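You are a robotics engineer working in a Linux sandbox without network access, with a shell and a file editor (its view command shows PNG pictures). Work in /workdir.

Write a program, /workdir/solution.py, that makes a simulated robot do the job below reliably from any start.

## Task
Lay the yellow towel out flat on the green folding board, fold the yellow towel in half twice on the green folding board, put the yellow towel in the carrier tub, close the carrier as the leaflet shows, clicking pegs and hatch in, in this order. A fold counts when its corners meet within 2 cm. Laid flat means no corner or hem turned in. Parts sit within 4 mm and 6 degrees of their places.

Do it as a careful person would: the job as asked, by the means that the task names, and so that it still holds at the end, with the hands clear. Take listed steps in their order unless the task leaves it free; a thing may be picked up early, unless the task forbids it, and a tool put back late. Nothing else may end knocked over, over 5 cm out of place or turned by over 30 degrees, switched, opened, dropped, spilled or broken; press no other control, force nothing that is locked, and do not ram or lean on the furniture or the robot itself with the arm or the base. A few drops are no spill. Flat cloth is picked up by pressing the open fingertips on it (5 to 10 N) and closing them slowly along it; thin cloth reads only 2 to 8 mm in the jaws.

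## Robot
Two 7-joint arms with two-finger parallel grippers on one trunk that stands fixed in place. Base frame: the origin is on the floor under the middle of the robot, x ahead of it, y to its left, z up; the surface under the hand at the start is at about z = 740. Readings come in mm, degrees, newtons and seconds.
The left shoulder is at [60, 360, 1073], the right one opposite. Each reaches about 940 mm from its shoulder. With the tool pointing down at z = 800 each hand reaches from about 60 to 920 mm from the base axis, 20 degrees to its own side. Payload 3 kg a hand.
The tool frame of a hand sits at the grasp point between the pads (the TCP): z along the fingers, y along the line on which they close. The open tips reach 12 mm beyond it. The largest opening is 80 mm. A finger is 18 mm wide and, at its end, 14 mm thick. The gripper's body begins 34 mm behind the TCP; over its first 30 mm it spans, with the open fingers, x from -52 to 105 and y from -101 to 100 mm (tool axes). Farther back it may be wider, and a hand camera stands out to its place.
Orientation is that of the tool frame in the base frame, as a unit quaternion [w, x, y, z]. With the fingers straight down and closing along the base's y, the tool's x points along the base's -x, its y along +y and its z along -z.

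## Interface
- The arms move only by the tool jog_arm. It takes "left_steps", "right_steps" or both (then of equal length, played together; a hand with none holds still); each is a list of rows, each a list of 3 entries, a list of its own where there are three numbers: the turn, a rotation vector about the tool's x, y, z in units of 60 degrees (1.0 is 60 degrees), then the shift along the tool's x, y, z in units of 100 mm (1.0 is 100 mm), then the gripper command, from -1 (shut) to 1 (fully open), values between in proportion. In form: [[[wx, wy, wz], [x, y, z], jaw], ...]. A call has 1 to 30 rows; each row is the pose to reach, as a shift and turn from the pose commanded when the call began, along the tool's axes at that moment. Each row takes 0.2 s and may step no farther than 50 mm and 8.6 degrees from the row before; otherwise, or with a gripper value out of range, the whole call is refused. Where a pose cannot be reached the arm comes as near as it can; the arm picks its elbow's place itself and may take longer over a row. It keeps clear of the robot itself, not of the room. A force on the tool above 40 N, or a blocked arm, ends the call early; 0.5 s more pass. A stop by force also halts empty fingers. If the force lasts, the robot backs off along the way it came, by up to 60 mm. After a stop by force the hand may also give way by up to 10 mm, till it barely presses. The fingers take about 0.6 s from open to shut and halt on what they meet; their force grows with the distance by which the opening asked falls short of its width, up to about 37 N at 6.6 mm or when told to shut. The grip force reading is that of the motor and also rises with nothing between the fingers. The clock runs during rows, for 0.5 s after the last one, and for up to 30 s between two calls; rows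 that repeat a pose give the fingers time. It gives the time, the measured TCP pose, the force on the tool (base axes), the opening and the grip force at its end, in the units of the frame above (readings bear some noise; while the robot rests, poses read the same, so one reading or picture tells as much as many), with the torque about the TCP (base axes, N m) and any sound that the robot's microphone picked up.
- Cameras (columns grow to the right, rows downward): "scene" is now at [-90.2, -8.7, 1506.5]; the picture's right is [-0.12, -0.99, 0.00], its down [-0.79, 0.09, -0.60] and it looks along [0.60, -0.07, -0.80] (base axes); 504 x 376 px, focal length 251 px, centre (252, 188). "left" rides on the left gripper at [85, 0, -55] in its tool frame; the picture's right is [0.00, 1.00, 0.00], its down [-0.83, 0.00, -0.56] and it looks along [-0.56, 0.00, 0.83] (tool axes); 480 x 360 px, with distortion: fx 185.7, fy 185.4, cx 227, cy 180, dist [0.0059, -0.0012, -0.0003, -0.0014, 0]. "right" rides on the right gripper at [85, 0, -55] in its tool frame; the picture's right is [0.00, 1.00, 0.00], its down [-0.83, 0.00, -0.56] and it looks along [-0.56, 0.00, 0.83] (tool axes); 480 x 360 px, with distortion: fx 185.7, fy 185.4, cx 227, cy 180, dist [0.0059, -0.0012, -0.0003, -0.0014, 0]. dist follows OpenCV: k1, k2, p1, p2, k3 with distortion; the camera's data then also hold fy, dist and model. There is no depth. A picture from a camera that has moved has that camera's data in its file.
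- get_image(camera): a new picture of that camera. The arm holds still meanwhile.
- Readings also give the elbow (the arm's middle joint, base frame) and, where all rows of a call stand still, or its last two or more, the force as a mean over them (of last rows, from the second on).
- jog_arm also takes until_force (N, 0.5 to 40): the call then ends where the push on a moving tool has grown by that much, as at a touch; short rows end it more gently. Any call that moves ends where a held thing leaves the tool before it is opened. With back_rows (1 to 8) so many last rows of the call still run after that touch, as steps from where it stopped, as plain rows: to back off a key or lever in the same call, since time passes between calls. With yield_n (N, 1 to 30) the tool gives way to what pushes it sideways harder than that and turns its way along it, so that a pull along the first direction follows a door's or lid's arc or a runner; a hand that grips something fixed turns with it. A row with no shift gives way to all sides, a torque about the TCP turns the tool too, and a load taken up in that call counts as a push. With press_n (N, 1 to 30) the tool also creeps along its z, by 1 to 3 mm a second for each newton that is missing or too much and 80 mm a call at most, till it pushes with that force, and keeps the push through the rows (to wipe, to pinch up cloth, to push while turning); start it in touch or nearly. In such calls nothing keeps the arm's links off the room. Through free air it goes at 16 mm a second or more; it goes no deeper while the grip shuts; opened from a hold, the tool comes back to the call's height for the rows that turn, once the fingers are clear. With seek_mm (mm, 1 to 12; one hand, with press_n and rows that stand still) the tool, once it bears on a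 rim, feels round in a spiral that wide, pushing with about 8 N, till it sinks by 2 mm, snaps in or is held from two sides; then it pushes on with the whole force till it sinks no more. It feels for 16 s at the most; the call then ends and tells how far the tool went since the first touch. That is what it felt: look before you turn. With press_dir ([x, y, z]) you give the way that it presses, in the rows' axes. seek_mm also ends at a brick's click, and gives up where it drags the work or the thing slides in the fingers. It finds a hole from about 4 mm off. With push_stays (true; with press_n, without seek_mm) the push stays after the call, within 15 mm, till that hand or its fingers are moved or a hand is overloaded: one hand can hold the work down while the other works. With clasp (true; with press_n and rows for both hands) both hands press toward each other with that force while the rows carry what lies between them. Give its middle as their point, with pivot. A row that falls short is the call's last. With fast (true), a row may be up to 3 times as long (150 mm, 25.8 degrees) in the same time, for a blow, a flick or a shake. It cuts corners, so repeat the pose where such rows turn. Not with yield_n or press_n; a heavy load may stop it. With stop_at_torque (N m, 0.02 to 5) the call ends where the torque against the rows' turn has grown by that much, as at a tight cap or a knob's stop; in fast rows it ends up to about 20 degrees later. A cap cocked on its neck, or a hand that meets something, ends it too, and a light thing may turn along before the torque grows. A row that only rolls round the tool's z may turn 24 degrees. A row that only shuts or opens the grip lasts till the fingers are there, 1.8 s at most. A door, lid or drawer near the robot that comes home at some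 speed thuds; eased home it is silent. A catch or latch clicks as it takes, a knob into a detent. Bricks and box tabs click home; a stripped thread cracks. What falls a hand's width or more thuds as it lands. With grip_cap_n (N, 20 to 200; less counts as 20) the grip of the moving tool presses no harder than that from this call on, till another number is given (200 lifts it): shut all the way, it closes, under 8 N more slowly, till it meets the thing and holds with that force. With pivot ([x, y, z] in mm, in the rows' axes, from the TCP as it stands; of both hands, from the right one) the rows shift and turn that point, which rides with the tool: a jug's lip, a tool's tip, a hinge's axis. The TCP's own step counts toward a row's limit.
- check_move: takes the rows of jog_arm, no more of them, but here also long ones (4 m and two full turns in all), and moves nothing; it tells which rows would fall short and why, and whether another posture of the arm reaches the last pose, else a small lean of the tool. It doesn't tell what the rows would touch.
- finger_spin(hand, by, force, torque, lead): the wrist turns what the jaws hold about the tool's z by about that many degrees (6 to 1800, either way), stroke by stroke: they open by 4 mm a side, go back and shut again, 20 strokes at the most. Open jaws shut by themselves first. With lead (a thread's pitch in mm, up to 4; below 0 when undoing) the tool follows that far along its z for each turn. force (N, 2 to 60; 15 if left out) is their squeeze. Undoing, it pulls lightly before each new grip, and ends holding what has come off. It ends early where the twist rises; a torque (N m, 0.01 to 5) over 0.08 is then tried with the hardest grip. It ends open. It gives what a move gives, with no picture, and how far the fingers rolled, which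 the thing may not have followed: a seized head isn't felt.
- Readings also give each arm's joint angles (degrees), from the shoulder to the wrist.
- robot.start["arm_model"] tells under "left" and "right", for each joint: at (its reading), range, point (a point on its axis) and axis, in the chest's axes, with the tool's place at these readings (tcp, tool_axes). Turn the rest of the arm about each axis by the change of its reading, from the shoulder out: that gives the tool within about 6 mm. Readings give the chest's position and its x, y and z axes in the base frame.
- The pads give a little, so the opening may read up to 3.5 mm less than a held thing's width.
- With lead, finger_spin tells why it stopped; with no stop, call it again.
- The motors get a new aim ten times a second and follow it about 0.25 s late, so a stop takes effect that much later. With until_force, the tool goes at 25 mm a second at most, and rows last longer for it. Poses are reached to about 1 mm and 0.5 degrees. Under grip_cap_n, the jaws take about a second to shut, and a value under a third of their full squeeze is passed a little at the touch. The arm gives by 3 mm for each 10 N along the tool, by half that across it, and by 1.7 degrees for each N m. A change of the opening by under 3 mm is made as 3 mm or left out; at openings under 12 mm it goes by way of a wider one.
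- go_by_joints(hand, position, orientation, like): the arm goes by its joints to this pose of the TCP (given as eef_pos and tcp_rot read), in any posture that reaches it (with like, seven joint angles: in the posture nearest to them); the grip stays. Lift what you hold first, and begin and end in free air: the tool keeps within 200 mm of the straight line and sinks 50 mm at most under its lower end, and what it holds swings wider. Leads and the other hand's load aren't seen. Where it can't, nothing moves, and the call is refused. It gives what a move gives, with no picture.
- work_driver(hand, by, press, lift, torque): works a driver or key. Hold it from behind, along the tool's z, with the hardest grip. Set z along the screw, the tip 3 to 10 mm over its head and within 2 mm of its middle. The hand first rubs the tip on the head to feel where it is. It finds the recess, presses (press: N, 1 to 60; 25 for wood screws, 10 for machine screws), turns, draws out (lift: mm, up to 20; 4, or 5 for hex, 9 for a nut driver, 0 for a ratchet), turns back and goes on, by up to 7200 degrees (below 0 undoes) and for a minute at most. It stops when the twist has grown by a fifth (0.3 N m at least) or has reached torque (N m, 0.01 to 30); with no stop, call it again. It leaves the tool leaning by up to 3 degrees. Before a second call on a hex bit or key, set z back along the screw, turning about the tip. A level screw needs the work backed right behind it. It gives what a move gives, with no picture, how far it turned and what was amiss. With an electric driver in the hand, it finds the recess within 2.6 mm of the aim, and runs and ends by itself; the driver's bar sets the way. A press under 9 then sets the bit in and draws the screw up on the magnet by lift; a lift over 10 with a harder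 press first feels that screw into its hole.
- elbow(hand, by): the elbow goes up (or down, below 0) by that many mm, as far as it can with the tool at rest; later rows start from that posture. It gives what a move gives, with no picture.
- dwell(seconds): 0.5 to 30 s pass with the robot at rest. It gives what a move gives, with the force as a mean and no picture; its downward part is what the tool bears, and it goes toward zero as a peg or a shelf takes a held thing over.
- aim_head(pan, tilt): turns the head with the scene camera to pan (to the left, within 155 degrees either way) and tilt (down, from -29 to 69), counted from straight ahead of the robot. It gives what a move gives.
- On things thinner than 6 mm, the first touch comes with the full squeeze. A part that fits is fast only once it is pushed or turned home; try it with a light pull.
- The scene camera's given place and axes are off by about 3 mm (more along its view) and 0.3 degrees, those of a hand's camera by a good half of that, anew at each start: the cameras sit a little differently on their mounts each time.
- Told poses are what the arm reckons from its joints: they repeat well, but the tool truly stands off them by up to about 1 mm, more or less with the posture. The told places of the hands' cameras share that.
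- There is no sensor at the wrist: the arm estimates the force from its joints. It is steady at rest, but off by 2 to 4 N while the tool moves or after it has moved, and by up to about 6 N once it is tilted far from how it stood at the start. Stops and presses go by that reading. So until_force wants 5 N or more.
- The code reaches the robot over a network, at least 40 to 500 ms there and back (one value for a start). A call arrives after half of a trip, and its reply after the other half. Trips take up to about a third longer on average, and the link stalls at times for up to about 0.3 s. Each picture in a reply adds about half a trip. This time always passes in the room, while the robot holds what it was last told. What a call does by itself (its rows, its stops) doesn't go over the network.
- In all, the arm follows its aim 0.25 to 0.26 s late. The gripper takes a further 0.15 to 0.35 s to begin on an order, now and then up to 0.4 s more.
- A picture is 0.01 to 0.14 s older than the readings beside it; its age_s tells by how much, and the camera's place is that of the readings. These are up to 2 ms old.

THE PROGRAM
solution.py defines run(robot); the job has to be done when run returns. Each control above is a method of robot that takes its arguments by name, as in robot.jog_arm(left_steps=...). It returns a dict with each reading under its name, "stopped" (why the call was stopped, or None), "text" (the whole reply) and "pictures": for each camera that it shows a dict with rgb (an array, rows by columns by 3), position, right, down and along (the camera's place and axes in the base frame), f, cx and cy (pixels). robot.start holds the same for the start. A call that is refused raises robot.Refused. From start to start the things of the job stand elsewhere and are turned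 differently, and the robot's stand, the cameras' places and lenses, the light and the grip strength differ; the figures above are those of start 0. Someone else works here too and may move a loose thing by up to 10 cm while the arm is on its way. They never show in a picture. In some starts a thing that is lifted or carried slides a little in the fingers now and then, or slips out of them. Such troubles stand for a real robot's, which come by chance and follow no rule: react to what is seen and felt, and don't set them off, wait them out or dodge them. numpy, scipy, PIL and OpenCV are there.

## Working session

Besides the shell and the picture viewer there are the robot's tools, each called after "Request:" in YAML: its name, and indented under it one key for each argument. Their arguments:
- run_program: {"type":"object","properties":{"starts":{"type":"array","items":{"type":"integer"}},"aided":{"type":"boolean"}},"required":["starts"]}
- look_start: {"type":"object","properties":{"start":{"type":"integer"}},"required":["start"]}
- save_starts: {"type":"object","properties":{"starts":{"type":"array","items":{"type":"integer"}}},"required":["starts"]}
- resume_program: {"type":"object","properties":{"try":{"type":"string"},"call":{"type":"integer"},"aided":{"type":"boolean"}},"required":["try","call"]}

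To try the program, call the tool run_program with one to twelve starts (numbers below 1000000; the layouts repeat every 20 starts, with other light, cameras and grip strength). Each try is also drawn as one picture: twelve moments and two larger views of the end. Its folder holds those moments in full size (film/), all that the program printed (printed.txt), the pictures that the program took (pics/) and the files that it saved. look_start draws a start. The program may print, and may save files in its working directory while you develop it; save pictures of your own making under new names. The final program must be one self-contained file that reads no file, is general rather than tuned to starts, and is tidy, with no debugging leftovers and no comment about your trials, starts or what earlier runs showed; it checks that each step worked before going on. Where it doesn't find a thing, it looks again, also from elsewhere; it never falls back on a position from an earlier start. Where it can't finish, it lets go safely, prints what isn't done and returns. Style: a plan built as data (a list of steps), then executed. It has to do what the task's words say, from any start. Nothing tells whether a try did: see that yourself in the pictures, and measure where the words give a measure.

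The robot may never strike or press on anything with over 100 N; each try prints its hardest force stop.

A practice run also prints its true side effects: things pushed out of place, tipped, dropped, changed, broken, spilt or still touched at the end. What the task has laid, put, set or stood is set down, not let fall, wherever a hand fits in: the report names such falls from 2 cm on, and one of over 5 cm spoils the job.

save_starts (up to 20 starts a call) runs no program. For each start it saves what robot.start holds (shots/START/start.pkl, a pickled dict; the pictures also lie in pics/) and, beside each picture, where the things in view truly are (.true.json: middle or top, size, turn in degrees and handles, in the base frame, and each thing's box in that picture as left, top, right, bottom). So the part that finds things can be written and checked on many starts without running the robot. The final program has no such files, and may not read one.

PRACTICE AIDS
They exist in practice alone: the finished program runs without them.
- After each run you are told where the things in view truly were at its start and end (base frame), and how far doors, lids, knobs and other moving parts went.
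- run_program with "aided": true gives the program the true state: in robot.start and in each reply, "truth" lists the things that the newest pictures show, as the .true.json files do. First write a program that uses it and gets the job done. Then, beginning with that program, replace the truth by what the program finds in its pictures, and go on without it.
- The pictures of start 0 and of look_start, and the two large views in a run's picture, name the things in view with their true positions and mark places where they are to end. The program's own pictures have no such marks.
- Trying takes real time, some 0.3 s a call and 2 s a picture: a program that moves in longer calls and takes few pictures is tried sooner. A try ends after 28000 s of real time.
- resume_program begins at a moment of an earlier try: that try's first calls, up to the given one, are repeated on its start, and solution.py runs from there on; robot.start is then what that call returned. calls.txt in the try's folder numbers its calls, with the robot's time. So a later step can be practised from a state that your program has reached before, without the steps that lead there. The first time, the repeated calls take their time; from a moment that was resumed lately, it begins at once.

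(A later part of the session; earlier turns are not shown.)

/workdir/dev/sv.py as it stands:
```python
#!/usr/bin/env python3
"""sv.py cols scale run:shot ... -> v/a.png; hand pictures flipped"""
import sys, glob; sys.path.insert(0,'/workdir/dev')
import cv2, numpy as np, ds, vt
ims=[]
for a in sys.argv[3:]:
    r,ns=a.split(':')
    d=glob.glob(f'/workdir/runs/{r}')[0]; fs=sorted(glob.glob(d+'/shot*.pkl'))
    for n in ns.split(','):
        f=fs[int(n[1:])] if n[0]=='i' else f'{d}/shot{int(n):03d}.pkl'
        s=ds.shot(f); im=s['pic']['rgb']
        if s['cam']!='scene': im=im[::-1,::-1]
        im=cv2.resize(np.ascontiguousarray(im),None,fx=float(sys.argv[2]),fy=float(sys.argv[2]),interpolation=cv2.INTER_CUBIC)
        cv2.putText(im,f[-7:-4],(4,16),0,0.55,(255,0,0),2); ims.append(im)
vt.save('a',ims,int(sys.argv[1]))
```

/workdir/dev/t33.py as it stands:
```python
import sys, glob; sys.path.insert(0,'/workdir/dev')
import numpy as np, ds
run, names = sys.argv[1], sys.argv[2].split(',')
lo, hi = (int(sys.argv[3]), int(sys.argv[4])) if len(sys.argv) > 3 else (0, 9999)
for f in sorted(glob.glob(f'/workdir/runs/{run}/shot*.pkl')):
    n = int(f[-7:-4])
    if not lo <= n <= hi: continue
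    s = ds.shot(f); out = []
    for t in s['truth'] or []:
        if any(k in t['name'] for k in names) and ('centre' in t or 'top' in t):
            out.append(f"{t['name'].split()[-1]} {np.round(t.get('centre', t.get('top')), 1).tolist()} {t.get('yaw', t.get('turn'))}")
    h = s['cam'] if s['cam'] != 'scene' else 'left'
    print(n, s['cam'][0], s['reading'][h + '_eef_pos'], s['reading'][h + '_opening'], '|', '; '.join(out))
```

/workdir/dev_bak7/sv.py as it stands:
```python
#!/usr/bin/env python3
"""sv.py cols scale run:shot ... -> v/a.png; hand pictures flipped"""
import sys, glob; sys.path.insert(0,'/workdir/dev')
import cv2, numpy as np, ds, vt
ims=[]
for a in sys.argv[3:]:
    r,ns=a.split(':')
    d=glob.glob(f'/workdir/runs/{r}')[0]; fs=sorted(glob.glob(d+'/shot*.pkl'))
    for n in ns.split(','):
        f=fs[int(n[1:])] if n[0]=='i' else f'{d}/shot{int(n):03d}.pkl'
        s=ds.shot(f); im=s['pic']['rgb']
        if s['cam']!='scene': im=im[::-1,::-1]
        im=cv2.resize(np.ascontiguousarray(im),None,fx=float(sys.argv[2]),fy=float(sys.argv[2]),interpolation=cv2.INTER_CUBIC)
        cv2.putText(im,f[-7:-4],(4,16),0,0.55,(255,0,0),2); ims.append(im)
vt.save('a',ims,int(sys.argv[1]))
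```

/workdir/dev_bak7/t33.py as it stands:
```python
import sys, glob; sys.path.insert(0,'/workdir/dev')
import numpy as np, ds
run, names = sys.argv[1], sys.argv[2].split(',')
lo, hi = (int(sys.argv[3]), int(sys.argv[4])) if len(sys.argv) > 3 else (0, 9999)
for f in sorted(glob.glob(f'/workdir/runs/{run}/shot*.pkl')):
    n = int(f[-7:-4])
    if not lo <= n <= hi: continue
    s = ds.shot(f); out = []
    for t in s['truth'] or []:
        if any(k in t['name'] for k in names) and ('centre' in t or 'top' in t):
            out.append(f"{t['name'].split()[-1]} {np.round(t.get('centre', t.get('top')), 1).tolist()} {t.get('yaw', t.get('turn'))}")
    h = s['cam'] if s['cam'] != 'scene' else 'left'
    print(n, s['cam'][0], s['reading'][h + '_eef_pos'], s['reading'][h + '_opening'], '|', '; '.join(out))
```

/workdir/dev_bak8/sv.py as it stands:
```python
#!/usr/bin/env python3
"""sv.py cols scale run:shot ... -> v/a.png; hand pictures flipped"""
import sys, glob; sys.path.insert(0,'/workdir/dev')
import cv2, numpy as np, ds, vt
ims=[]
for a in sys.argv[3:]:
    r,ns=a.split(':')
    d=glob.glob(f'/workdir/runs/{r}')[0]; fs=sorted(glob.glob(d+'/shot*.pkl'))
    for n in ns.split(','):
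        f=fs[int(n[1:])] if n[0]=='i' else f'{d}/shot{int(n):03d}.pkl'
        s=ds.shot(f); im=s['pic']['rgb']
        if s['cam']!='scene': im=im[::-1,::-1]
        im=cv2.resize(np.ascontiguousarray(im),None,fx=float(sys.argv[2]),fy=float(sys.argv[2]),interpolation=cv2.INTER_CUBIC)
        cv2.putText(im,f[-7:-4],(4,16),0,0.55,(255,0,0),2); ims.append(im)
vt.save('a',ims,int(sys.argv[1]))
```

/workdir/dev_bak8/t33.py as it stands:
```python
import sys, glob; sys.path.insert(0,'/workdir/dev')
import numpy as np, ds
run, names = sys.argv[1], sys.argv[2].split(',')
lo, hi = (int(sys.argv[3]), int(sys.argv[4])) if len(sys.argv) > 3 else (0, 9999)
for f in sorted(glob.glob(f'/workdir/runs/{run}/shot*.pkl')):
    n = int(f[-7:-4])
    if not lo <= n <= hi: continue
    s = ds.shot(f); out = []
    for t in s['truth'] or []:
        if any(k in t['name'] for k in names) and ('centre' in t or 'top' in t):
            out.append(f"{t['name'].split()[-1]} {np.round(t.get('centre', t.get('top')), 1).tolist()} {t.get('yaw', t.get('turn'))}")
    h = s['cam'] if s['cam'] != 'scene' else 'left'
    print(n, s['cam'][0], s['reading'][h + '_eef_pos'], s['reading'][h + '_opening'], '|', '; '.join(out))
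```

Request:
run_program:
  starts: [226,227,232,233,234,235,236,237,238,239,240,241]
  aided: true

```text
start 226: the program ran to its end; ended at 891 s after 436 calls; force stops 0; side effects: none; picture: runs/065_start226/film.png
truly, at the start (base frame, mm): yellow towel middle [537.0, -95.0, 764.0], its own corners [[665.0, -235.0, 759.0], [666.0, 70.0, 759.0], [498.0, -61.0, 764.0], [408.0, -223.0, 759.0]], 76% lying open; green folding board top [538.0, -102.0, 756.0], turned 90.0 degrees; carrier tub top [548.0, 228.0, 744.0], turned -90.0 degrees; carrier cover middle [553.0, -537.0, 795.0], turned -176.0 degrees; drinking bottle middle [743.0, 16.0, 757.0], turned 135.0 degrees; cover peg middle [774.0, 193.0, 750.0], turned 43.0 degrees; cover peg middle [741.0, -111.0, 750.0], turned -50.0 degrees; feeding hatch middle [751.0, -356.0, 776.0], turned 93.0 degrees; carrier tub middle [548.0, 228.0, 771.0], turned -90.0 degrees; peg block middle [735.0, 113.0, 751.0], turned -90.0 degrees; green folding board middle [538.0, -102.0, 748.0], turned -90.0 degrees; bottle block middle [750.0, -323.0, 757.0], turned -87.0 degrees; leaflet middle [921.0, -74.0, 873.0], turned -87.0 degrees
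truly, at the end (base frame, mm): yellow towel middle [546.0, 222.0, 760.0], its own corners [[617.0, 296.0, 762.0], [613.0, 290.0, 747.0], [623.0, 290.0, 752.0], [619.0, 295.0, 756.0]], 24% lying open; green folding board top [538.0, -102.0, 756.0], turned 90.0 degrees; carrier cover middle [549.0, 230.0, 848.0], turned -90.0 degrees; drinking bottle middle [634.0, 230.0, 882.0], turned -110.0 degrees; feeding hatch middle [469.0, 229.0, 873.0], turned 155.0 degrees
truly, parts that move: door lever turns from 0 (shut) to 40 (open) degrees: -0 at the start, -0 to -0 on the way, -0 at the end
Could not set the cover on the tub: the right hand was stopped in row 3 (right hand): the held thing left the tool; the commanded pose is now the measured one.
Could not click the far peg in: the right hand was stopped (right hand): the held thing left the tool; the commanded pose is now the measured one.
0 steps left

start 227: the program ran to its end; ended at 933 s after 417 calls; force stops 0; side effects: none; picture: runs/065_start227/film.png
truly, at the start (base frame, mm): yellow towel middle [544.0, 105.0, 764.0], its own corners [[680.0, -28.0, 759.0], [665.0, 276.0, 759.0], [504.0, 137.0, 764.0], [422.0, -29.0, 759.0]], 77% lying open; green folding board top [526.0, 98.0, 756.0], turned 89.0 degrees; carrier tub top [548.0, 428.0, 744.0], turned -90.0 degrees; carrier cover middle [616.0, -346.0, 795.0], turned -83.0 degrees; drinking bottle middle [783.0, 76.0, 757.0], turned -34.0 degrees; cover peg middle [781.0, 198.0, 750.0], turned -135.0 degrees; cover peg middle [772.0, 418.0, 750.0], turned 138.0 degrees; feeding hatch middle [764.0, -99.0, 776.0], turned 103.0 degrees; carrier tub middle [548.0, 428.0, 771.0], turned -90.0 degrees; bottle block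 middle [757.0, -67.0, 757.0], turned -77.0 degrees; peg block middle [735.0, 313.0, 751.0], turned -90.0 degrees; green folding board middle [526.0, 98.0, 748.0], turned -91.0 degrees
truly, at the end (base frame, mm): yellow towel middle [549.0, 419.0, 759.0], its own corners [[618.0, 496.0, 761.0], [613.0, 485.0, 747.0], [626.0, 489.0, 750.0], [630.0, 493.0, 754.0]], 25% lying open; green folding board top [526.0, 98.0, 756.0], turned 89.0 degrees; carrier cover middle [550.0, 427.0, 848.0], turned -90.0 degrees; drinking bottle middle [634.0, 426.0, 882.0], turned -120.0 degrees; feeding hatch middle [470.0, 427.0, 873.0], turned 67.0 degrees
truly, parts that move: door lever turns from 0 (shut) to 40 (open) degrees: -0 at the start, -0 to -0 on the way, -0 at the end
Could not stand the bottle in the cover: the bottle does not go in.
0 steps left

start 232: the program ran to its end; ended at 906 s after 410 calls; force stops 0; side effects: none; picture: runs/065_start232/film.png
truly, at the start (base frame, mm): yellow towel middle [594.0, 55.0, 764.0], its own corners [[730.0, -78.0, 759.0], [715.0, 226.0, 759.0], [554.0, 87.0, 764.0], [472.0, -79.0, 759.0]], 77% lying open; green folding board top [569.0, 47.0, 756.0], turned 90.0 degrees; carrier tub top [598.0, 378.0, 744.0], turned -90.0 degrees; carrier cover middle [594.0, -311.0, 795.0], turned -88.0 degrees; drinking bottle middle [766.0, 85.0, 757.0], turned -18.0 degrees; cover peg middle [833.0, 81.0, 750.0], turned 85.0 degrees; cover peg middle [849.0, 354.0, 750.0], turned 71.0 degrees; feeding hatch middle [807.0, -169.0, 776.0], turned 90.0 degrees; carrier tub middle [598.0, 378.0, 771.0], turned -90.0 degrees; bottle block middle [807.0, -136.0, 757.0], turned -90.0 degrees; green folding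 board middle [569.0, 47.0, 748.0], turned -90.0 degrees; peg block middle [785.0, 263.0, 751.0], turned -90.0 degrees; leaflet middle [968.0, 54.0, 873.0], turned -93.0 degrees
truly, at the end (base frame, mm): yellow towel middle [594.0, 372.0, 760.0], its own corners [[662.0, 450.0, 762.0], [659.0, 440.0, 747.0], [667.0, 443.0, 752.0], [671.0, 445.0, 757.0]], 25% lying open; green folding board top [569.0, 47.0, 756.0], turned 90.0 degrees; carrier cover middle [595.0, 380.0, 848.0], turned -90.0 degrees; drinking bottle middle [679.0, 381.0, 882.0], turned 11.0 degrees; cover peg middle [742.0, 380.0, 802.0], turned -9.0 degrees; feeding hatch middle [515.0, 380.0, 873.0], turned 126.0 degrees
Could not stand the bottle in the cover: the bottle does not go in.
0 steps left

start 233: the program ran to its end; ended at 1118 s after 468 calls; force stops 0; side effects: none; picture: runs/065_start233/film.png
truly, at the start (base frame, mm): yellow towel middle [437.0, -14.0, 764.0], its own corners [[574.0, -146.0, 759.0], [557.0, 158.0, 759.0], [397.0, 18.0, 764.0], [316.0, -149.0, 759.0]], 78% lying open; green folding board top [433.0, 7.0, 756.0], turned 89.0 degrees; carrier tub top [448.0, 328.0, 744.0], turned -90.0 degrees; carrier cover middle [435.0, -385.0, 795.0], turned 175.0 degrees; drinking bottle middle [640.0, -365.0, 757.0], turned -96.0 degrees; cover peg middle [665.0, 61.0, 750.0], turned -74.0 degrees; cover peg middle [638.0, -62.0, 750.0], turned -62.0 degrees; feeding hatch middle [647.0, -241.0, 776.0], turned 94.0 degrees; bottle block middle [644.0, -208.0, 757.0], turned -86.0 degrees; peg block middle [635.0, 213.0, 751.0], turned -90.0 degrees; green folding board middle [433.0, 7.0, 748.0], turned -91.0 degrees; carrier tub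 middle [448.0, 328.0, 771.0], turned -90.0 degrees; leaflet middle [813.0, -38.0, 873.0], turned -86.0 degrees
truly, at the end (base frame, mm): yellow towel middle [447.0, 313.0, 758.0], its own corners [[516.0, 391.0, 766.0], [512.0, 386.0, 747.0], [521.0, 386.0, 752.0], [526.0, 390.0, 757.0]], 26% lying open; green folding board top [433.0, 7.0, 756.0], turned 89.0 degrees; carrier cover middle [448.0, 320.0, 848.0], turned -90.0 degrees; drinking bottle middle [533.0, 320.0, 882.0], turned -167.0 degrees; cover peg middle [301.0, 320.0, 802.0], turned -169.0 degrees; feeding hatch middle [368.0, 320.0, 873.0], turned 102.0 degrees
truly, parts that move: door lever turns from 0 (shut) to 40 (open) degrees: -0 at the start, -0 to -0 on the way, -0 at the end
Could not set the cover on the tub: the left hand was stopped in row 2 (left hand): the held thing left the tool; the commanded pose is now the measured one.
Could not click the hatch in: the right hand was stopped in row 2 (right hand): the held thing left the tool; the commanded pose is now the measured one.
Could not click the hatch in: the hatch does not go in.
Could not click the hatch in: the hatch does not go in.
0 steps left

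start 234: the program ran to its end; ended at 545 s after 236 calls; force stops 0; side effects: none; picture: runs/065_start234/film.png
truly, at the start (base frame, mm): yellow towel middle [542.0, 79.0, 764.0], its own corners [[674.0, -58.0, 759.0], [667.0, 247.0, 759.0], [502.0, 112.0, 764.0], [416.0, -52.0, 759.0]], 77% lying open; green folding board top [538.0, 98.0, 756.0], turned 90.0 degrees; carrier tub top [548.0, 428.0, 744.0], turned -90.0 degrees; carrier cover middle [537.0, -267.0, 795.0], turned -94.0 degrees; drinking bottle middle [741.0, 155.0, 757.0], turned -9.0 degrees; cover peg middle [783.0, 55.0, 750.0], turned 1.0 degrees; cover peg middle [735.0, -28.0, 750.0], turned -106.0 degrees; feeding hatch middle [756.0, -188.0, 776.0], turned 86.0 degrees; green folding board middle [538.0, 98.0, 748.0], turned -90.0 degrees; carrier tub middle [548.0, 428.0, 771.0], turned -90.0 degrees; peg block middle [735.0, 313.0, 751.0], turned -90.0 degrees; bottle block middle [759.0, -155.0, 757.0], turned -94.0 degrees
truly, at the end (base frame, mm): yellow towel middle [546.0, 419.0, 760.0], its own corners [[617.0, 495.0, 762.0], [614.0, 487.0, 747.0], [626.0, 488.0, 751.0], [626.0, 492.0, 756.0]], 24% lying open; green folding board top [538.0, 98.0, 756.0], turned 90.0 degrees; carrier cover middle [549.0, 427.0, 848.0], turned -90.0 degrees; drinking bottle middle [741.0, 155.0, 757.0], turned -9.0 degrees; cover peg middle [783.0, 55.0, 750.0], turned 1.0 degrees; cover peg middle [749.0, 8.0, 757.0], turned 61.0 degrees; feeding hatch middle [756.0, -188.0, 776.0], turned 86.0 degrees
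truly, parts that move: door lever turns from 0 (shut) to 40 (open) degrees: -0 at the start, -0 to -0 on the way, -0 at the end
Could not click the near peg in: the left hand was stopped in row 6 (left hand): the held thing left the tool; the commanded pose is now the measured one.
Could not click the near peg in: there is no way to take the peg near to its place.
Could not click the near peg in: there is no way to take the peg near to its place.
Could not click the near peg in: there is no way to take the peg near to its place.
5 steps left

start 235: the program ran to its end; ended at 727 s after 351 calls; force stops 0; side effects: none; picture: runs/065_start235/film.png
truly, at the start (base frame, mm): yellow towel middle [435.0, -76.0, 764.0], its own corners [[565.0, -215.0, 759.0], [562.0, 90.0, 759.0], [396.0, -42.0, 764.0], [307.0, -206.0, 759.0]], 76% lying open; green folding board top [438.0, -102.0, 756.0], turned 90.0 degrees; carrier tub top [448.0, 228.0, 744.0], turned -90.0 degrees; carrier cover middle [430.0, -466.0, 795.0], turned -90.0 degrees; drinking bottle middle [630.0, -101.0, 757.0], turned 175.0 degrees; cover peg middle [641.0, 229.0, 750.0], turned -73.0 degrees; cover peg middle [636.0, -13.0, 750.0], turned -28.0 degrees; feeding hatch middle [635.0, -350.0, 776.0], turned 90.0 degrees; peg block middle [635.0, 113.0, 751.0], turned -90.0 degrees; bottle block middle [635.0, -317.0, 757.0], turned -90.0 degrees; green folding board middle [438.0, -102.0, 748.0], turned -90.0 degrees; carrier tub middle [448.0, 228.0, 771.0], turned -90.0 degrees; leaflet middle [799.0, -202.0, 873.0], turned -85.0 degrees
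truly, at the end (base frame, mm): yellow towel middle [450.0, 225.0, 760.0], its own corners [[525.0, 293.0, 763.0], [516.0, 292.0, 747.0], [525.0, 290.0, 752.0], [533.0, 295.0, 756.0]], 24% lying open; green folding board top [438.0, -102.0, 756.0], turned 90.0 degrees; carrier cover middle [452.0, 234.0, 848.0], turned -91.0 degrees; drinking bottle middle [537.0, 232.0, 882.0], turned -44.0 degrees; cover peg middle [599.0, 233.0, 802.0], turned 13.0 degrees; feeding hatch middle [372.0, 235.0, 873.0], turned 156.0 degrees
truly, parts that move: door lever turns from 0 (shut) to 40 (open) degrees: -0 at the start, -0 to -0 on the way, -0 at the end
0 steps left

start 236: the program ran to its end; ended at 758 s after 374 calls; force stops 0; side effects: none; picture: runs/065_start236/film.png
truly, at the start (base frame, mm): yellow towel middle [499.0, -77.0, 764.0], its own corners [[635.0, -210.0, 759.0], [620.0, 95.0, 759.0], [459.0, -45.0, 764.0], [378.0, -212.0, 759.0]], 78% lying open; green folding board top [482.0, -107.0, 756.0], turned 89.0 degrees; carrier tub top [498.0, 228.0, 744.0], turned -90.0 degrees; carrier cover middle [493.0, -453.0, 795.0], turned -91.0 degrees; drinking bottle middle [734.0, -164.0, 757.0], turned -4.0 degrees; cover peg middle [710.0, -74.0, 750.0], turned 44.0 degrees; cover peg middle [692.0, 22.0, 750.0], turned -47.0 degrees; feeding hatch middle [685.0, -350.0, 776.0], turned 90.0 degrees; peg block middle [685.0, 113.0, 751.0], turned -90.0 degrees; carrier tub middle [498.0, 228.0, 771.0], turned -90.0 degrees; bottle block middle [685.0, -317.0, 757.0], turned -90.0 degrees; leaflet middle [849.0, -31.0, 873.0], turned -90.0 degrees; green folding board middle [482.0, -107.0, 748.0], turned -91.0 degrees
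truly, at the end (base frame, mm): yellow towel middle [499.0, 219.0, 760.0], its own corners [[571.0, 296.0, 761.0], [561.0, 291.0, 747.0], [573.0, 291.0, 750.0], [571.0, 296.0, 755.0]], 24% lying open; green folding board top [483.0, -107.0, 756.0], turned 89.0 degrees; carrier cover middle [498.0, 229.0, 848.0], turned -90.0 degrees; drinking bottle middle [584.0, 229.0, 882.0], turned -155.0 degrees; cover peg middle [352.0, 228.0, 802.0], turned 168.0 degrees; feeding hatch middle [418.0, 229.0, 873.0], turned 153.0 degrees
truly, parts that move: door lever turns from 0 (shut) to 40 (open) degrees: -0 at the start, -0 to -0 on the way, -0 at the end
Could not make room for the second fold: the cover is not in the jaws as it should be.
0 steps left

start 237: the program ran to its end; ended at 873 s after 397 calls; force stops 0; side effects: none; picture: runs/065_start237/film.png
truly, at the start (base frame, mm): yellow towel middle [432.0, -8.0, 764.0], its own corners [[563.0, -146.0, 759.0], [558.0, 159.0, 759.0], [392.0, 25.0, 764.0], [305.0, -138.0, 759.0]], 77% lying open; green folding board top [419.0, 1.0, 756.0], turned 91.0 degrees; carrier tub top [448.0, 328.0, 744.0], turned -90.0 degrees; carrier cover middle [430.0, -334.0, 795.0], turned -91.0 degrees; drinking bottle middle [728.0, -259.0, 757.0], turned 53.0 degrees; cover peg middle [619.0, -54.0, 750.0], turned 20.0 degrees; cover peg middle [628.0, 2.0, 750.0], turned -57.0 degrees; feeding hatch middle [635.0, -250.0, 776.0], turned 90.0 degrees; peg block middle [635.0, 213.0, 751.0], turned -90.0 degrees; bottle block middle [635.0, -217.0, 757.0], turned -90.0 degrees; carrier tub middle [448.0, 328.0, 771.0], turned -90.0 degrees; green folding board middle [419.0, 1.0, 748.0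], turned -89.0 degrees; leaflet middle [818.0, 34.0, 873.0], turned -88.0 degrees
truly, at the end (base frame, mm): yellow towel middle [444.0, 315.0, 758.0], its own corners [[513.0, 385.0, 769.0], [512.0, 387.0, 747.0], [516.0, 388.0, 752.0], [524.0, 395.0, 756.0]], 26% lying open; green folding board top [419.0, 1.0, 756.0], turned 91.0 degrees; carrier cover middle [447.0, 328.0, 848.0], turned -90.0 degrees; drinking bottle middle [532.0, 328.0, 882.0], turned -162.0 degrees; cover peg middle [300.0, 328.0, 802.0], turned 170.0 degrees; feeding hatch middle [367.0, 328.0, 873.0], turned 129.0 degrees
truly, parts that move: door lever turns from 0 (shut) to 40 (open) degrees: -0 at the start, -0 to -0 on the way, -0 at the end
Could not set the cover on the tub: the cover has moved.
Could not set the cover on the tub: the right hand was stopped in row 5 (right hand): the held thing left the tool; the commanded pose is now the measured one.
0 steps left

start 238: the program ran to its end; ended at 851 s after 403 calls; force stops 0; side effects: none; picture: runs/065_start238/film.png
truly, at the start (base frame, mm): yellow towel middle [490.0, 47.0, 764.0], its own corners [[628.0, -84.0, 759.0], [608.0, 221.0, 759.0], [449.0, 79.0, 764.0], [371.0, -89.0, 759.0]], 77% lying open; green folding board top [478.0, 46.0, 756.0], turned 91.0 degrees; carrier tub top [498.0, 378.0, 744.0], turned -90.0 degrees; carrier cover middle [498.0, -287.0, 795.0], turned -90.0 degrees; drinking bottle middle [687.0, 53.0, 757.0], turned -3.0 degrees; cover peg middle [670.0, 173.0, 750.0], turned -178.0 degrees; cover peg middle [743.0, 284.0, 750.0], turned -67.0 degrees; feeding hatch middle [721.0, -207.0, 776.0], turned 56.0 degrees; carrier tub middle [498.0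, 378.0, 771.0], turned -90.0 degrees; peg block middle [685.0, 263.0, 751.0], turned -90.0 degrees; bottle block middle [739.0, -180.0, 757.0], turned -124.0 degrees; green folding board middle [478.0, 46.0, 748.0], turned -89.0 degrees
truly, at the end (base frame, mm): yellow towel middle [501.0, 363.0, 759.0], its own corners [[553.0, 449.0, 764.0], [563.0, 439.0, 747.0], [567.0, 441.0, 752.0], [573.0, 446.0, 757.0]], 25% lying open; green folding board top [478.0, 46.0, 756.0], turned 91.0 degrees; carrier cover middle [498.0, 379.0, 848.0], turned -90.0 degrees; drinking bottle middle [583.0, 379.0, 882.0], turned -56.0 degrees; feeding hatch middle [418.0, 379.0, 873.0], turned 91.0 degrees
truly, parts that move: door lever turns from 0 (shut) to 40 (open) degrees: -0 at the start, -0 to -0 on the way, -0 at the end
Could not set the cover on the tub: the cover is not in the jaws as it should be.
Could not click the far peg in: the peg far does not go in.
0 steps left

start 239: the program ran to its end; ended at 775 s after 361 calls; force stops 0; side effects: none; picture: runs/065_start239/film.png
truly, at the start (base frame, mm): yellow towel middle [544.0, -45.0, 764.0], its own corners [[680.0, -178.0, 759.0], [665.0, 126.0, 759.0], [504.0, -13.0, 764.0], [422.0, -179.0, 759.0]], 77% lying open; green folding board top [529.0, -61.0, 756.0], turned 90.0 degrees; carrier tub top [548.0, 278.0, 744.0], turned -90.0 degrees; carrier cover middle [536.0, -394.0, 795.0], turned -92.0 degrees; drinking bottle middle [792.0, -394.0, 757.0], turned -50.0 degrees; cover peg middle [743.0, 63.0, 750.0], turned 177.0 degrees; cover peg middle [721.0, -102.0, 750.0], turned -34.0 degrees; feeding hatch middle [735.0, -300.0, 776.0], turned 90.0 degrees; carrier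 tub middle [548.0, 278.0, 771.0], turned -90.0 degrees; peg block middle [735.0, 163.0, 751.0], turned -90.0 degrees; green folding board middle [529.0, -61.0, 748.0], turned -90.0 degrees
truly, at the end (base frame, mm): yellow towel middle [544.0, 273.0, 760.0], its own corners [[617.0, 345.0, 761.0], [612.0, 334.0, 747.0], [628.0, 335.0, 751.0], [624.0, 342.0, 754.0]], 25% lying open; green folding board top [529.0, -61.0, 756.0], turned 90.0 degrees; carrier cover middle [549.0, 280.0, 848.0], turned -90.0 degrees; drinking bottle middle [634.0, 280.0, 882.0], turned -159.0 degrees; cover peg middle [402.0, 279.0, 802.0], turned 168.0 degrees; feeding hatch middle [469.0, 280.0, 873.0], turned 144.0 degrees
0 steps left

start 240: the program ran to its end; ended at 763 s after 395 calls; force stops 0; side effects: none; picture: runs/065_start240/film.png
truly, at the start (base frame, mm): yellow towel middle [444.0, 5.0, 764.0], its own corners [[580.0, -128.0, 759.0], [565.0, 176.0, 759.0], [404.0, 37.0, 764.0], [322.0, -129.0, 759.0]], 77% lying open; green folding board top [422.0, -27.0, 756.0], turned 91.0 degrees; carrier tub top [448.0, 328.0, 744.0], turned -90.0 degrees; carrier cover middle [466.0, -421.0, 795.0], turned 179.0 degrees; drinking bottle middle [643.0, 29.0, 757.0], turned 43.0 degrees; cover peg middle [653.0, 325.0, 750.0], turned 34.0 degrees; cover peg middle [649.0, 112.0, 750.0], turned 96.0 degrees; feeding hatch middle [657.0, -285.0, 776.0], turned 102.0 degrees; carrier tub middle [448.0, 328.0, 771.0], turned -90.0 degrees; peg block middle [635.0, 213.0, 751.0], turned -90.0 degrees; green folding board middle [422.0, -27.0, 748.0], turned -89.0 degrees; bottle block middle [650.0, -253.0, 757.0], turned -78.0 degrees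; leaflet middle [813.0, 35.0, 873.0], turned -90.0 degrees
truly, at the end (base frame, mm): yellow towel middle [450.0, 324.0, 760.0], its own corners [[519.0, 398.0, 763.0], [515.0, 394.0, 747.0], [524.0, 394.0, 752.0], [527.0, 395.0, 757.0]], 24% lying open; green folding board top [422.0, -27.0, 756.0], turned 91.0 degrees; carrier cover middle [451.0, 329.0, 848.0], turned -91.0 degrees; drinking bottle middle [536.0, 328.0, 882.0], turned -72.0 degrees; feeding hatch middle [371.0, 330.0, 873.0], turned 162.0 degrees
truly, parts that move: door lever turns from 0 (shut) to 40 (open) degrees: -0 at the start, -0 to -0 on the way, -0 at the end
Could not click the far peg in: the peg far has moved.
0 steps left

start 241: the program ran to its end; ended at 757 s after 379 calls; force stops 0; side effects: none; picture: runs/065_start241/film.png
truly, at the start (base frame, mm): yellow towel middle [541.0, -67.0, 764.0], its own corners [[672.0, -204.0, 759.0], [666.0, 101.0, 759.0], [501.0, -34.0, 764.0], [415.0, -198.0, 759.0]], 77% lying open; green folding board top [533.0, -49.0, 756.0], turned 90.0 degrees; carrier tub top [548.0, 278.0, 744.0], turned -90.0 degrees; carrier cover middle [489.0, -441.0, 795.0], turned -1.0 degrees; drinking bottle middle [801.0, -411.0, 757.0], turned 103.0 degrees; cover peg middle [838.0, 141.0, 750.0], turned 162.0 degrees; cover peg middle [725.0, -133.0, 750.0], turned 121.0 degrees; feeding hatch middle [745.0, -279.0, 776.0], turned 97.0 degrees; carrier tub middle [548.0, 278.0, 771.0], turned -90.0 degrees; green folding board middle [533.0, -49.0, 748.0], turned -90.0 degrees; bottle block middle [741.0, -246.0, 757.0], turned -83.0 degrees; peg block middle [735.0, 163.0, 751.0], turned -90.0 degrees
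truly, at the end (base frame, mm): yellow towel middle [544.0, 272.0, 759.0], its own corners [[616.0, 337.0, 765.0], [611.0, 344.0, 747.0], [619.0, 345.0, 752.0], [625.0, 344.0, 758.0]], 25% lying open; green folding board top [533.0, -49.0, 756.0], turned 90.0 degrees; carrier cover middle [548.0, 280.0, 848.0], turned -90.0 degrees; drinking bottle middle [633.0, 281.0, 882.0], turned 97.0 degrees; cover peg middle [402.0, 280.0, 802.0], turned -168.0 degrees; feeding hatch middle [468.0, 281.0, 873.0], turned 172.0 degrees
Could not stand the bottle in the cover: the right hand was stopped in row 7 (right hand): the held thing left the tool; the commanded pose is now the measured one.
0 steps left
```

```bash
cd /workdir; cat dev/sec.sh; for s in 234 227 232 233 238 236; do echo "--- $s"; grep -n "TROUBLE\|^PLAN\|^CORR\|^LINE\|^LACK\|^AGAIN\|^CHECK" runs/065_start$s/log.txt | cut -c1-150 | grep -B7 -A1 "TROUBLE" | head -40; done
```

```text
#!/bin/bash
# sec.sh RUN from to : log lines between calls
awk -v a=$2 -v b=$3 '/^#/{n=substr($1,2)+0} n>=a && n<=b' /workdir/runs/$1/log.txt | grep -v ' picture ' | sed -e "s/, 'press_dir.*//" -e 's/; the commanded pose.*//' -e 's/the force on the tool changed by as much as was asked/until/' | cut -c1-${4:-170}
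--- 234
226:PLAN cover direct 0.2 best 0.2 left home take z [0,-3,-10] 0.1 put z [0,-3,-10] 0.1 w 14 40
230:PLAN cover direct 0.2 best 0.2 left home take z [0,-3,-10] 0.1 put z [0,-3,-10] 0.1 w 14 40
233:CORR cover [1.5,-0.5,0.] 0.1 92.1
244:LACK [0.2,-0.5,0.1] [0.8,-0.5,-0.3] [14.,-2.,-20.]
250:CHECK cover [0.6,-0.7,0.] 97.3 
257:PLAN peg near direct inf best 4.9 left [512.2,505.8,876.] take z [-1,-2,-10] 0.3 put z [0,-3,-10] 0.1 w 20.0 40.0
262:CORR peg near [-1.3,-2.7,0.] 0.8 90.0
269:TROUBLE Trouble('the left hand was stopped in row 6 (left hand): the held thing left the tool; the commanded pose is now the measured one') 
288:PLAN peg near direct inf best inf left home
289:TROUBLE Trouble('there is no way to take the peg near to its place') 
298:PLAN peg near direct inf best inf left home
299:TROUBLE Trouble('there is no way to take the peg near to its place') 
308:PLAN peg near direct inf best inf left home
309:TROUBLE Trouble('there is no way to take the peg near to its place') 
--- 227
438:LACK [0.,0.4,-0.4]
449:PLAN bottle direct inf best 4.1 left [523.4,116.,773.] take z [4,3,-9] 0.7 put z [3,4,-9] 0.1 w 34.0 54.0
454:CORR bottle [-0.1,-0.9,0.] 0.4 91.8
472:PLAN bottle direct 0.4 best 0.4 left home take z [-2,-4,-9] 0.1 put z [-3,9,-4] 0.3 w 34.0 54.0
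477:CORR bottle [-1.1,-2.5,0.] 0.5 90.6
487:LINE bottle [-0.,0.1,0.] 0.0 77.6
489:LACK [0.1,0.4,-5.9] [-1.,-1.1,1.8] [46.,-8.,-36.]
490:TROUBLE Trouble('the bottle does not go in') 
507:PLAN bottle direct 1.3 best 1.3 left home take z [-4,-7,-6] 1.2 put z [-2,-6,-8] 0.2 w 34.0 54.0
--- 232
441:LACK [0.1,0.8,0.8]
453:PLAN bottle direct inf best 2.6 left [565.8,66.3,773.] take z [0,0,-10] 0.3 put z [0,0,-10] 0.0 w 34.0 54.0
458:CORR bottle [1.9,2.1,0.] 1.2 88.3
475:PLAN bottle direct 0.4 best 0.4 left home take z [-4,-2,-9] 0.1 put z [-3,9,-4] 0.3 w 34.0 54.0
480:CORR bottle [-2.9,-1.3,0.] 0.5 93.1
490:LINE bottle [0.3,0.5,0.] 0.0 77.6
492:LACK [0.3,-0.5,-5.7] [0.7,3.3,5.8] [-62.,22.,23.]
493:TROUBLE Trouble('the bottle does not go in') 
511:PLAN bottle direct 1.3 best 1.3 left home take z [-6,-4,-6] 1.2 put z [0,-6,-8] 0.2 w 34.0 54.0
--- 233
259:PLAN cover direct 1.5 best 1.5 left home take z [5,0,-9] 1.1 put z [0,5,-9] 0.3 w 14 40
263:PLAN cover direct 1.5 best 1.5 left home take z [5,0,-9] 1.1 put z [0,5,-9] 0.3 w 14 40
266:CORR cover [2.,0.1,0.] 0.4 97.3
274:TROUBLE Trouble('the left hand was stopped in row 2 (left hand): the held thing left the tool; the commanded pose is now the measured one') 
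284:PLAN cover direct 1.5 best 1.5 right home take z [0,0,-10] 1.0 put z [0,0,-10] 0.6 w 14 40
--
404:PLAN peg far direct 0.9 best 0.9 left home take z [0,-9,-3] 0.9 put z [-3,0,-9] 0.1 w 20.0 40.0
408:CORR peg far [-0.5,-0.,0.] 0.0 93.3
418:LINE peg far [-0.9,1.,0.] 0.1 98.6
421:LACK [0.1,0.,0.2] [0.6,-1.6,1.1] [28.,18.,3.]
425:LACK [0.3,0.,-1.1]
439:PLAN hatch direct 0.1 best 0.1 right home take z [2,1,-10] 0.1 put z [1,2,-10] 0.1 w 20.0 40.0
444:CORR hatch [1.,0.6,0.] 0.0 94.4
454:TROUBLE Trouble('the right hand was stopped in row 2 (right hand): the held thing left the tool; the commanded pose is now the measured one') 
471:PLAN hatch direct 0.2 best 0.2 right home take z [0,3,-10] 0.1 put z [1,2,-10] 0.1 w 20.0 40.0
477:CORR hatch [-1.5,-2.8,0.] 0.0 86.9
485:LINE hatch [-2.7,0.4,0.] 0.3 63.7
488:LACK [-0.2,-0.3,10.5] [1.4,1.2,1.5] [-16.,15.,-3.]
493:LACK [0.3,-1.,9.]
497:LACK seek [-0.7,-1.5,5.8]
498:TROUBLE Trouble('the hatch does not go in') 
512:PLAN hatch direct 0.2 best 0.2 right home take z [2,2,-10] 0.1 put z [1,2,-10] 0.1 w 20.0 40.0
518:CORR hatch [0.2,0.8,0.] 0.0 78.3
526:LINE hatch [-1.7,1.,0.] 0.5 92.2
529:LACK [0.4,0.4,7.] [0.4,0.9,3.] [-8.,5.,3.]
534:LACK [0.4,0.7,6.6]
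538:LACK seek [-0.9,-2.8,6.8]
539:TROUBLE Trouble('the hatch does not go in') 
553:PLAN hatch direct 0.2 best 0.2 right home take z [-1,2,-10] 0.1 put z [1,2,-10] 0.1 w 20.0 40.0
--- 238
151:CORR cover [0.7,0.4,0.] 0.0 97.0
243:PLAN cover direct 0.3 best 0.3 left home take z [0,-5,-9] 0.2 put z [0,-5,-9] 0.1 w 14 40
247:PLAN cover direct 0.3 best 0.3 left home take z [0,-5,-9] 0.2 put z [0,-5,-9] 0.1 w 14 40
250:CORR cover [-1.9,0.6,0.] 0.1 92.3
255:TROUBLE Trouble('the cover is not in the jaws as it should be') 
266:PLAN cover direct 0.3 best 0.3 left home take z [0,0,-10] 0.1 put z [0,0,-10] 0.1 w 14 40
--
355:CORR peg far [0.6,1.,0.] 1.3 89.1
369:PLAN peg far direct 0.9 best 0.9 left home take z [0,-9,-3] 0.8 put z [-3,0,-9] 0.1 w 20.0 40.0
373:CORR peg far [1.1,-0.,0.] 0.0 87.4
383:LINE peg far [0.2,0.6,0.] 0.0 94.4
386:LACK [-0.1,0.1,20.4] [0.2,1.3,0.7] [-23.,0.,-4.]
391:LACK [2.9,0.1,19.8]
395:LACK seek [-3.1,-0.3,19.1]
396:TROUBLE Trouble('the peg far does not go in') 
412:PLAN peg far direct 3.0 best 2.4 left [532.6,457.,876.] take z [0,0,-10] 0.0 put z [0,0,-10] 0.0 w 20.0 40.0
--- 236
141:CORR cover [0.6,0.2,0.] 0.0 93.0
146:TROUBLE Trouble('the cover is not in the jaws as it should be') 
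259:PLAN cover direct 0.5 best 0.5 right home take z [0,-3,-10] 0.2 put z [0,-3,-10] 0.3 w 14 40
```

```bash
cd /workdir; grep -n "TROUBLE" runs/065_start{227,232,236,238,233,234}/log.txt | cut -c1-60 >/dev/null; for s in 227:484:491 232:487:493 236:138:147 238:247:256 238:378:398; do IFS=: read a b c <<< $s; echo "--- $a"; sed -n "${b},${c}p" runs/065_start$a/log.txt | sed -e "s/, 'press_dir.*//" -e 's/; the commanded pose.*//' | cut -c1-190; done; sed -n 255,290p runs/065_start234/log.txt | cut -c1-140
```

```text
--- 227
#378 t846 go_ l [633.9,427.,1048.] F [0,-2,-2] op 32.9 g 33 J [17,24,-7,99,-51,96,-49]  
#379 t847 jog l [634.4,425.9,963.2] F [0,-1,-1] op 32.9 g 32 J [16,31,-7,100,-50,91,-43]  
#380 picture left
LINE bottle [-0.,0.1,0.] 0.0 77.6
#381 t854 jog l [634.5,427.2,907.1] F [-1,-1,2] op 32.9 g 33 J [14,37,-5,100,-51,88,-39]  {'until_force': 7}
LACK [0.1,0.4,-5.9] [-1.,-1.1,1.8] [46.,-8.,-36.]
TROUBLE Trouble('the bottle does not go in') 
#382 t856 jog l [634.4,427.1,945.3] F [0,-2,-4] op 32.9 g 32 J [14,33,-5,100,-51,90,-41]  
--- 232
#370 t823 go_ l [679.7,380.7,1048.5] F [1,2,0] op 32.6 g 35 J [20,34,-8,83,-49,102,-52]  
#371 t824 jog l [678.8,381.2,963.] F [0,3,1] op 32.6 g 35 J [19,40,-7,85,-47,96,-46]  
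#372 picture left
LINE bottle [0.3,0.5,0.] 0.0 77.6
#373 t831 jog l [679.7,380.8,907.3] F [1,3,6] op 32.6 g 35 J [19,46,-7,84,-46,94,-43]  {'until_force': 7}
LACK [0.3,-0.5,-5.7] [0.7,3.3,5.8] [-62.,22.,23.]
TROUBLE Trouble('the bottle does not go in') 
--- 236
#103 picture right
#104 t225 go_ r [492.2,-454.2,907.] F [0,1,2] op 80.0 g 0 J [-17,1,1,145,23,41,-123]  
#105 picture right
CORR cover [0.6,0.2,0.] 0.0 93.0
#106 t227 jog r [493.2,-454.5,907.] F [0,1,1] op 39.9 g 0 J [-17,1,1,144,23,41,-123]  
#107 t229 jog r [493.2,-454.,867.8] F [0,0,1] op 39.9 g 0 J [-17,6,2,145,26,35,-126]  {'until_force': 12}
#108 t230 jog r [493.3,-453.5,841.9] F [0,0,0] op 39.9 g 0 J [-21,10,7,145,26,31,-126]  {'until_force': 10}
#109 t233 jog r [493.1,-453.9,841.9] F [0,-1,0] op 0.0 g 26 J [-21,10,7,145,26,31,-126]  
TROUBLE Trouble('the cover is not in the jaws as it should be') 
#110 t235 jog r [493.1,-453.9,841.9] F [0,-1,0] op 39.9 g 0 J [-21,10,7,145,26,31,-126]  
--- 238
PLAN cover direct 0.3 best 0.3 left home take z [0,-5,-9] 0.2 put z [0,-5,-9] 0.1 w 14 40
#187 t400 go_ l [529.1,-332.6,907.2] F [0,2,-2] op 79.7 g 0 J [49,54,8,68,20,36,-52]  
#188 picture left
CORR cover [-1.9,0.6,0.] 0.1 92.3
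#189 t402 jog l [527.,-332.6,906.6] F [-1,1,-1] op 39.7 g 0 J [49,54,8,69,21,35,-52]  
#190 t404 jog l [527.1,-332.4,868.3] F [-1,1,1] op 39.7 g 0 J [49,58,8,67,21,33,-54]  {'until_force': 12}
#191 t406 jog l [527.7,-332.2,842.] F [-1,0,0] op 39.7 g 0 J [49,61,9,66,21,31,-55]  {'until_force': 10}
#192 t408 jog l [527.7,-332.2,842.] F [-1,0,0] op 0.0 g 33 J [49,61,9,66,21,31,-55]  
TROUBLE Trouble('the cover is not in the jaws as it should be') 
#193 t410 jog l [527.6,-332.3,842.] F [-1,0,0] op 40.0 g 0 J [49,61,9,66,21,31,-55]  
--- 238
#293 t607 jog l [532.2,465.2,926.1] F [-1,1,-6] op 18.7 g 39 J [-43,26,11,118,49,89,-147]  
#294 t608 jog l [531.8,464.3,959.7] F [-1,2,-4] op 18.7 g 40 J [-44,22,12,118,49,92,-145]  
#295 t613 go_ l [646.6,377.3,960.9] F [0,2,-1] op 18.6 g 39 J [2,25,-4,98,1,77,-3]  
#296 t615 jog l [647.,377.4,858.5] F [0,1,1] op 18.6 g 39 J [2,33,-4,101,2,66,-2]  
#297 picture left
LINE peg far [0.2,0.6,0.] 0.0 94.4
#298 t618 jog l [647.,378.1,839.3] F [0,1,1] op 18.6 g 39 J [2,35,-4,101,2,64,-2]  {'until_force': 7}
    | stopped in row 13 (left hand): the force on the tool changed by as much as was asked
LACK [-0.1,0.1,20.4] [0.2,1.3,0.7] [-23.,0.,-4.]
#299 t620 jog l [648.2,378.,839.1] F [-1,1,11] op 18.6 g 39 J [2,36,-4,100,2,64,-2]  {'press_n': 11
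PUSH 11 {} [648.2,378.,839.1]
#300 t623 jog l [650.,378.1,838.7] F [2,1,15] op 18.6 g 39 J [2,36,-4,100,2,64,-2]  {'press_n': 17
PUSH 17 {} [650.,378.1,838.7]
LACK [2.9,0.1,19.8]
#301 t640 jog l [644.,377.7,838.] F [1,-3,8] op 18.7 g 39 J [2,35,-4,102,2,63,-2]  {'press_n': 12
    | the left tool went since the first touch: [-5.9, -0.6, -0.7]
PUSH 12 {'seek_mm': 7} [644.,377.7,838.]
LACK seek [-3.1,-0.3,19.1]
TROUBLE Trouble('the peg far does not go in') 
#302 t641 jog l [643.1,379.3,873.7] F [0,0,-1] op 18.7 g 39 J [2,31,-4,102,2,67,-1]  
#303 t643 jog l [642.5,379.2,941.8] F [1,1,-2] op 18.7 g 39 J [2,26,-4,100,1,75,-1]  
#191 t456 jog l [736.,-10.4,844.6] F [0,-1,1] op 79.9 g 0 J [16,60,16,62,4,61,82]  
#192 picture left
PLAN peg near direct inf best 4.9 left [512.2,505.8,876.] take z [-1,-2,-10] 0.3 put z [0,-3,-10] 0.1 w 20.0 40.0
#193 t461 jog l [736.2,-10.3,912.1] F [0,-1,0] op 79.9 g 0 J [16,54,16,62,5,67,83]  
#194 t466 go_ l [739.,-20.3,905.7] F [0,-1,2] op 79.9 g 0 J [19,52,12,65,6,60,-83]  
#195 t467 jog l [739.1,-19.9,820.4] F [0,-1,2] op 79.9 g 0 J [20,60,10,64,8,54,-85]  
#196 picture left
CORR peg near [-1.3,-2.7,0.] 0.8 90.0
#197 t469 jog l [737.6,-22.2,820.3] F [1,0,1] op 39.8 g 0 J [20,60,10,64,8,54,-85]  
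#198 t472 jog l [737.8,-22.8,781.4] F [0,-2,2] op 39.8 g 0 J [21,65,10,61,7,52,-86]  {'until_force': 12}
#199 t474 jog l [737.7,-22.7,755.8] F [1,-1,3] op 40.0 g 1 J [21,68,10,59,7,51,-86]  {'until_force': 10}
#200 t476 jog l [737.7,-22.7,755.7] F [0,-1,4] op 18.6 g 39 J [21,68,10,59,7,51,-86]  
#201 t478 jog l [737.4,-22.9,789.2] F [0,-1,0] op 8.3 g 0 J [20,63,11,63,7,52,-86]  
    | stopped in row 6 (left hand): the held thing left the tool; the commanded pose is now the measured one
TROUBLE Trouble('the left hand was stopped in row 6 (left hand): the held thing left the tool; the commanded pose is now the measured one') 
#202 t480 jog l [737.4,-22.7,829.2] F [1,-1,1] op 0.0 g 35 J [20,59,11,65,7,54,-85]  
#203 t482 jog l [737.2,-22.4,897.5] F [0,-2,0] op 0.0 g 33 J [19,53,12,66,7,59,-84]  
#204 t483 go_ l [737.9,-22.9,896.9] F [0,-2,0] op 0.0 g 34 J [19,53,11,64,6,60,-84]  
#205 t484 jog l [737.1,-23.1,796.4] F [1,0,1] op 0.0 g 34 J [21,63,10,63,8,53,-86]  
#206 t486 jog l [737.2,-22.9,795.3] F [0,-1,1] op 40.0 g 0 J [21,63,10,63,8,53,-86]  
#207 t488 jog l [737.3,-23.1,842.4] F [-1,0,0] op 40.0 g 0 J [20,58,10,65,8,56,-85]  
#208 t490 jog l [737.4,-23.6,872.4] F [1,-1,-1] op 40.0 g 0 J [20,55,10,65,8,58,-84]  
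== click the near peg in 208
#209 t491 jog l [737.,-22.5,872.6] F [1,-2,-1] op 80.0 g 0 J [20,55,10,65,8,58,-84]  
#210 t492 jog l [737.3,-22.2,905.9] F [0,-1,0] op 80.0 g 0 J [20,52,10,65,8,61,-84]  
#211 t495 go_ l [588.8,426.8,1002.8] F [1,0,0] op 80.0 g 0 J [-2,23,-4,96,-2,96,-6]  
#212 picture left
#213 t499 go_ l [159.9,959.9,1080.1] F [2,-1,0] op 80.0 g 0 J [-74,10,-8,104,2,66,-1]  
#214 picture scene
#215 t503 go_ l [696.9,665.,1001.9] F [2,-1,0] op 80.0 g 0 J [-31,33,5,82,2,67,40]  
#216 t505 go_ l [751.4,17.4,912.6] F [0,0,1] op 80.0 g 0 J [13,56,17,59,3,69,82]  
#217 t507 jog l [753.4,16.1,845.1] F [1,0,1] op 80.0 g 0 J [13,61,17,58,3,64,80]  
#218 picture left
PLAN peg near direct inf best inf left home
TROUBLE Trouble('there is no way to take the peg near to its place') 
#219 t510 jog l [753.2,15.6,874.9] F [1,0,0] op 80.0 g 0 J [13,59,17,59,4,66,81]  
```

```bash
cd /workdir; python3 dev/sv.py 3 1 065_start234:196,218,212 065_start233:$(grep -n "picture" runs/065_start233/log.txt | awk -F'[#: ]' '$1>454 && $1<530 {printf "%s,",$3}' | sed 's/,$//'); grep -n "picture" runs/065_start233/log.txt | awk -F: '$1>454 && $1<560' | tr '\n' ' '; python3 dev/t33.py 065_start233 "feeding hatch" 340 440 | head -20
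```

```text
466:#359 picture left 468:#361 picture scene 470:#363 picture left 476:#368 picture right 484:#375 picture right 509:#388 picture left 511:#390 picture left 517:#395 picture right 525:#402 picture right 550:#415 picture left 552:#417 picture left 558:#422 picture right 340 r [645.9, -242.1, 855.1] 79.9 | hatch [647.0, -241.0, 776.0] 94.0
359 l [490.5, 327.0, 1002.5] 79.6 | hatch [370.0, 328.0, 875.0] 146.0
361 s [159.3, 960.7, 1080.1] 79.6 | hatch [370.0, 328.0, 875.0] 146.0
363 l [380.8, 323.6, 979.5] 79.6 | hatch [370.0, 328.0, 875.0] 146.0
368 r [370.8, 326.5, 958.9] 79.9 | hatch [370.0, 328.0, 875.0] 146.0
375 r [372.1, 326.8, 916.1] 18.4 | hatch [373.0, 330.0, 897.0] 137.0
388 l [487.9, 327.2, 1002.9] 79.6 | hatch [369.0, 327.0, 875.0] 139.0
390 l [381.8, 324.4, 979.7] 79.6 | hatch [369.0, 327.0, 875.0] 139.0
395 r [370.7, 326.2, 958.9] 79.9 | hatch [369.0, 327.0, 875.0] 139.0
402 r [370.9, 326.0, 915.7] 18.4 | hatch [370.0, 325.0, 896.0] 164.0
415 l [488.6, 327.2, 1002.6] 79.6 | hatch [368.0, 322.0, 877.0] 139.0
417 l [382.2, 328.1, 980.1] 79.6 | hatch [368.0, 322.0, 877.0] 139.0
422 r [371.1, 322.7, 959.7] 79.9 | hatch [368.0, 322.0, 877.0] 139.0
429 r [369.9, 319.1, 915.6] 19.0 | hatch [370.0, 320.0, 900.0] 99.0
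```

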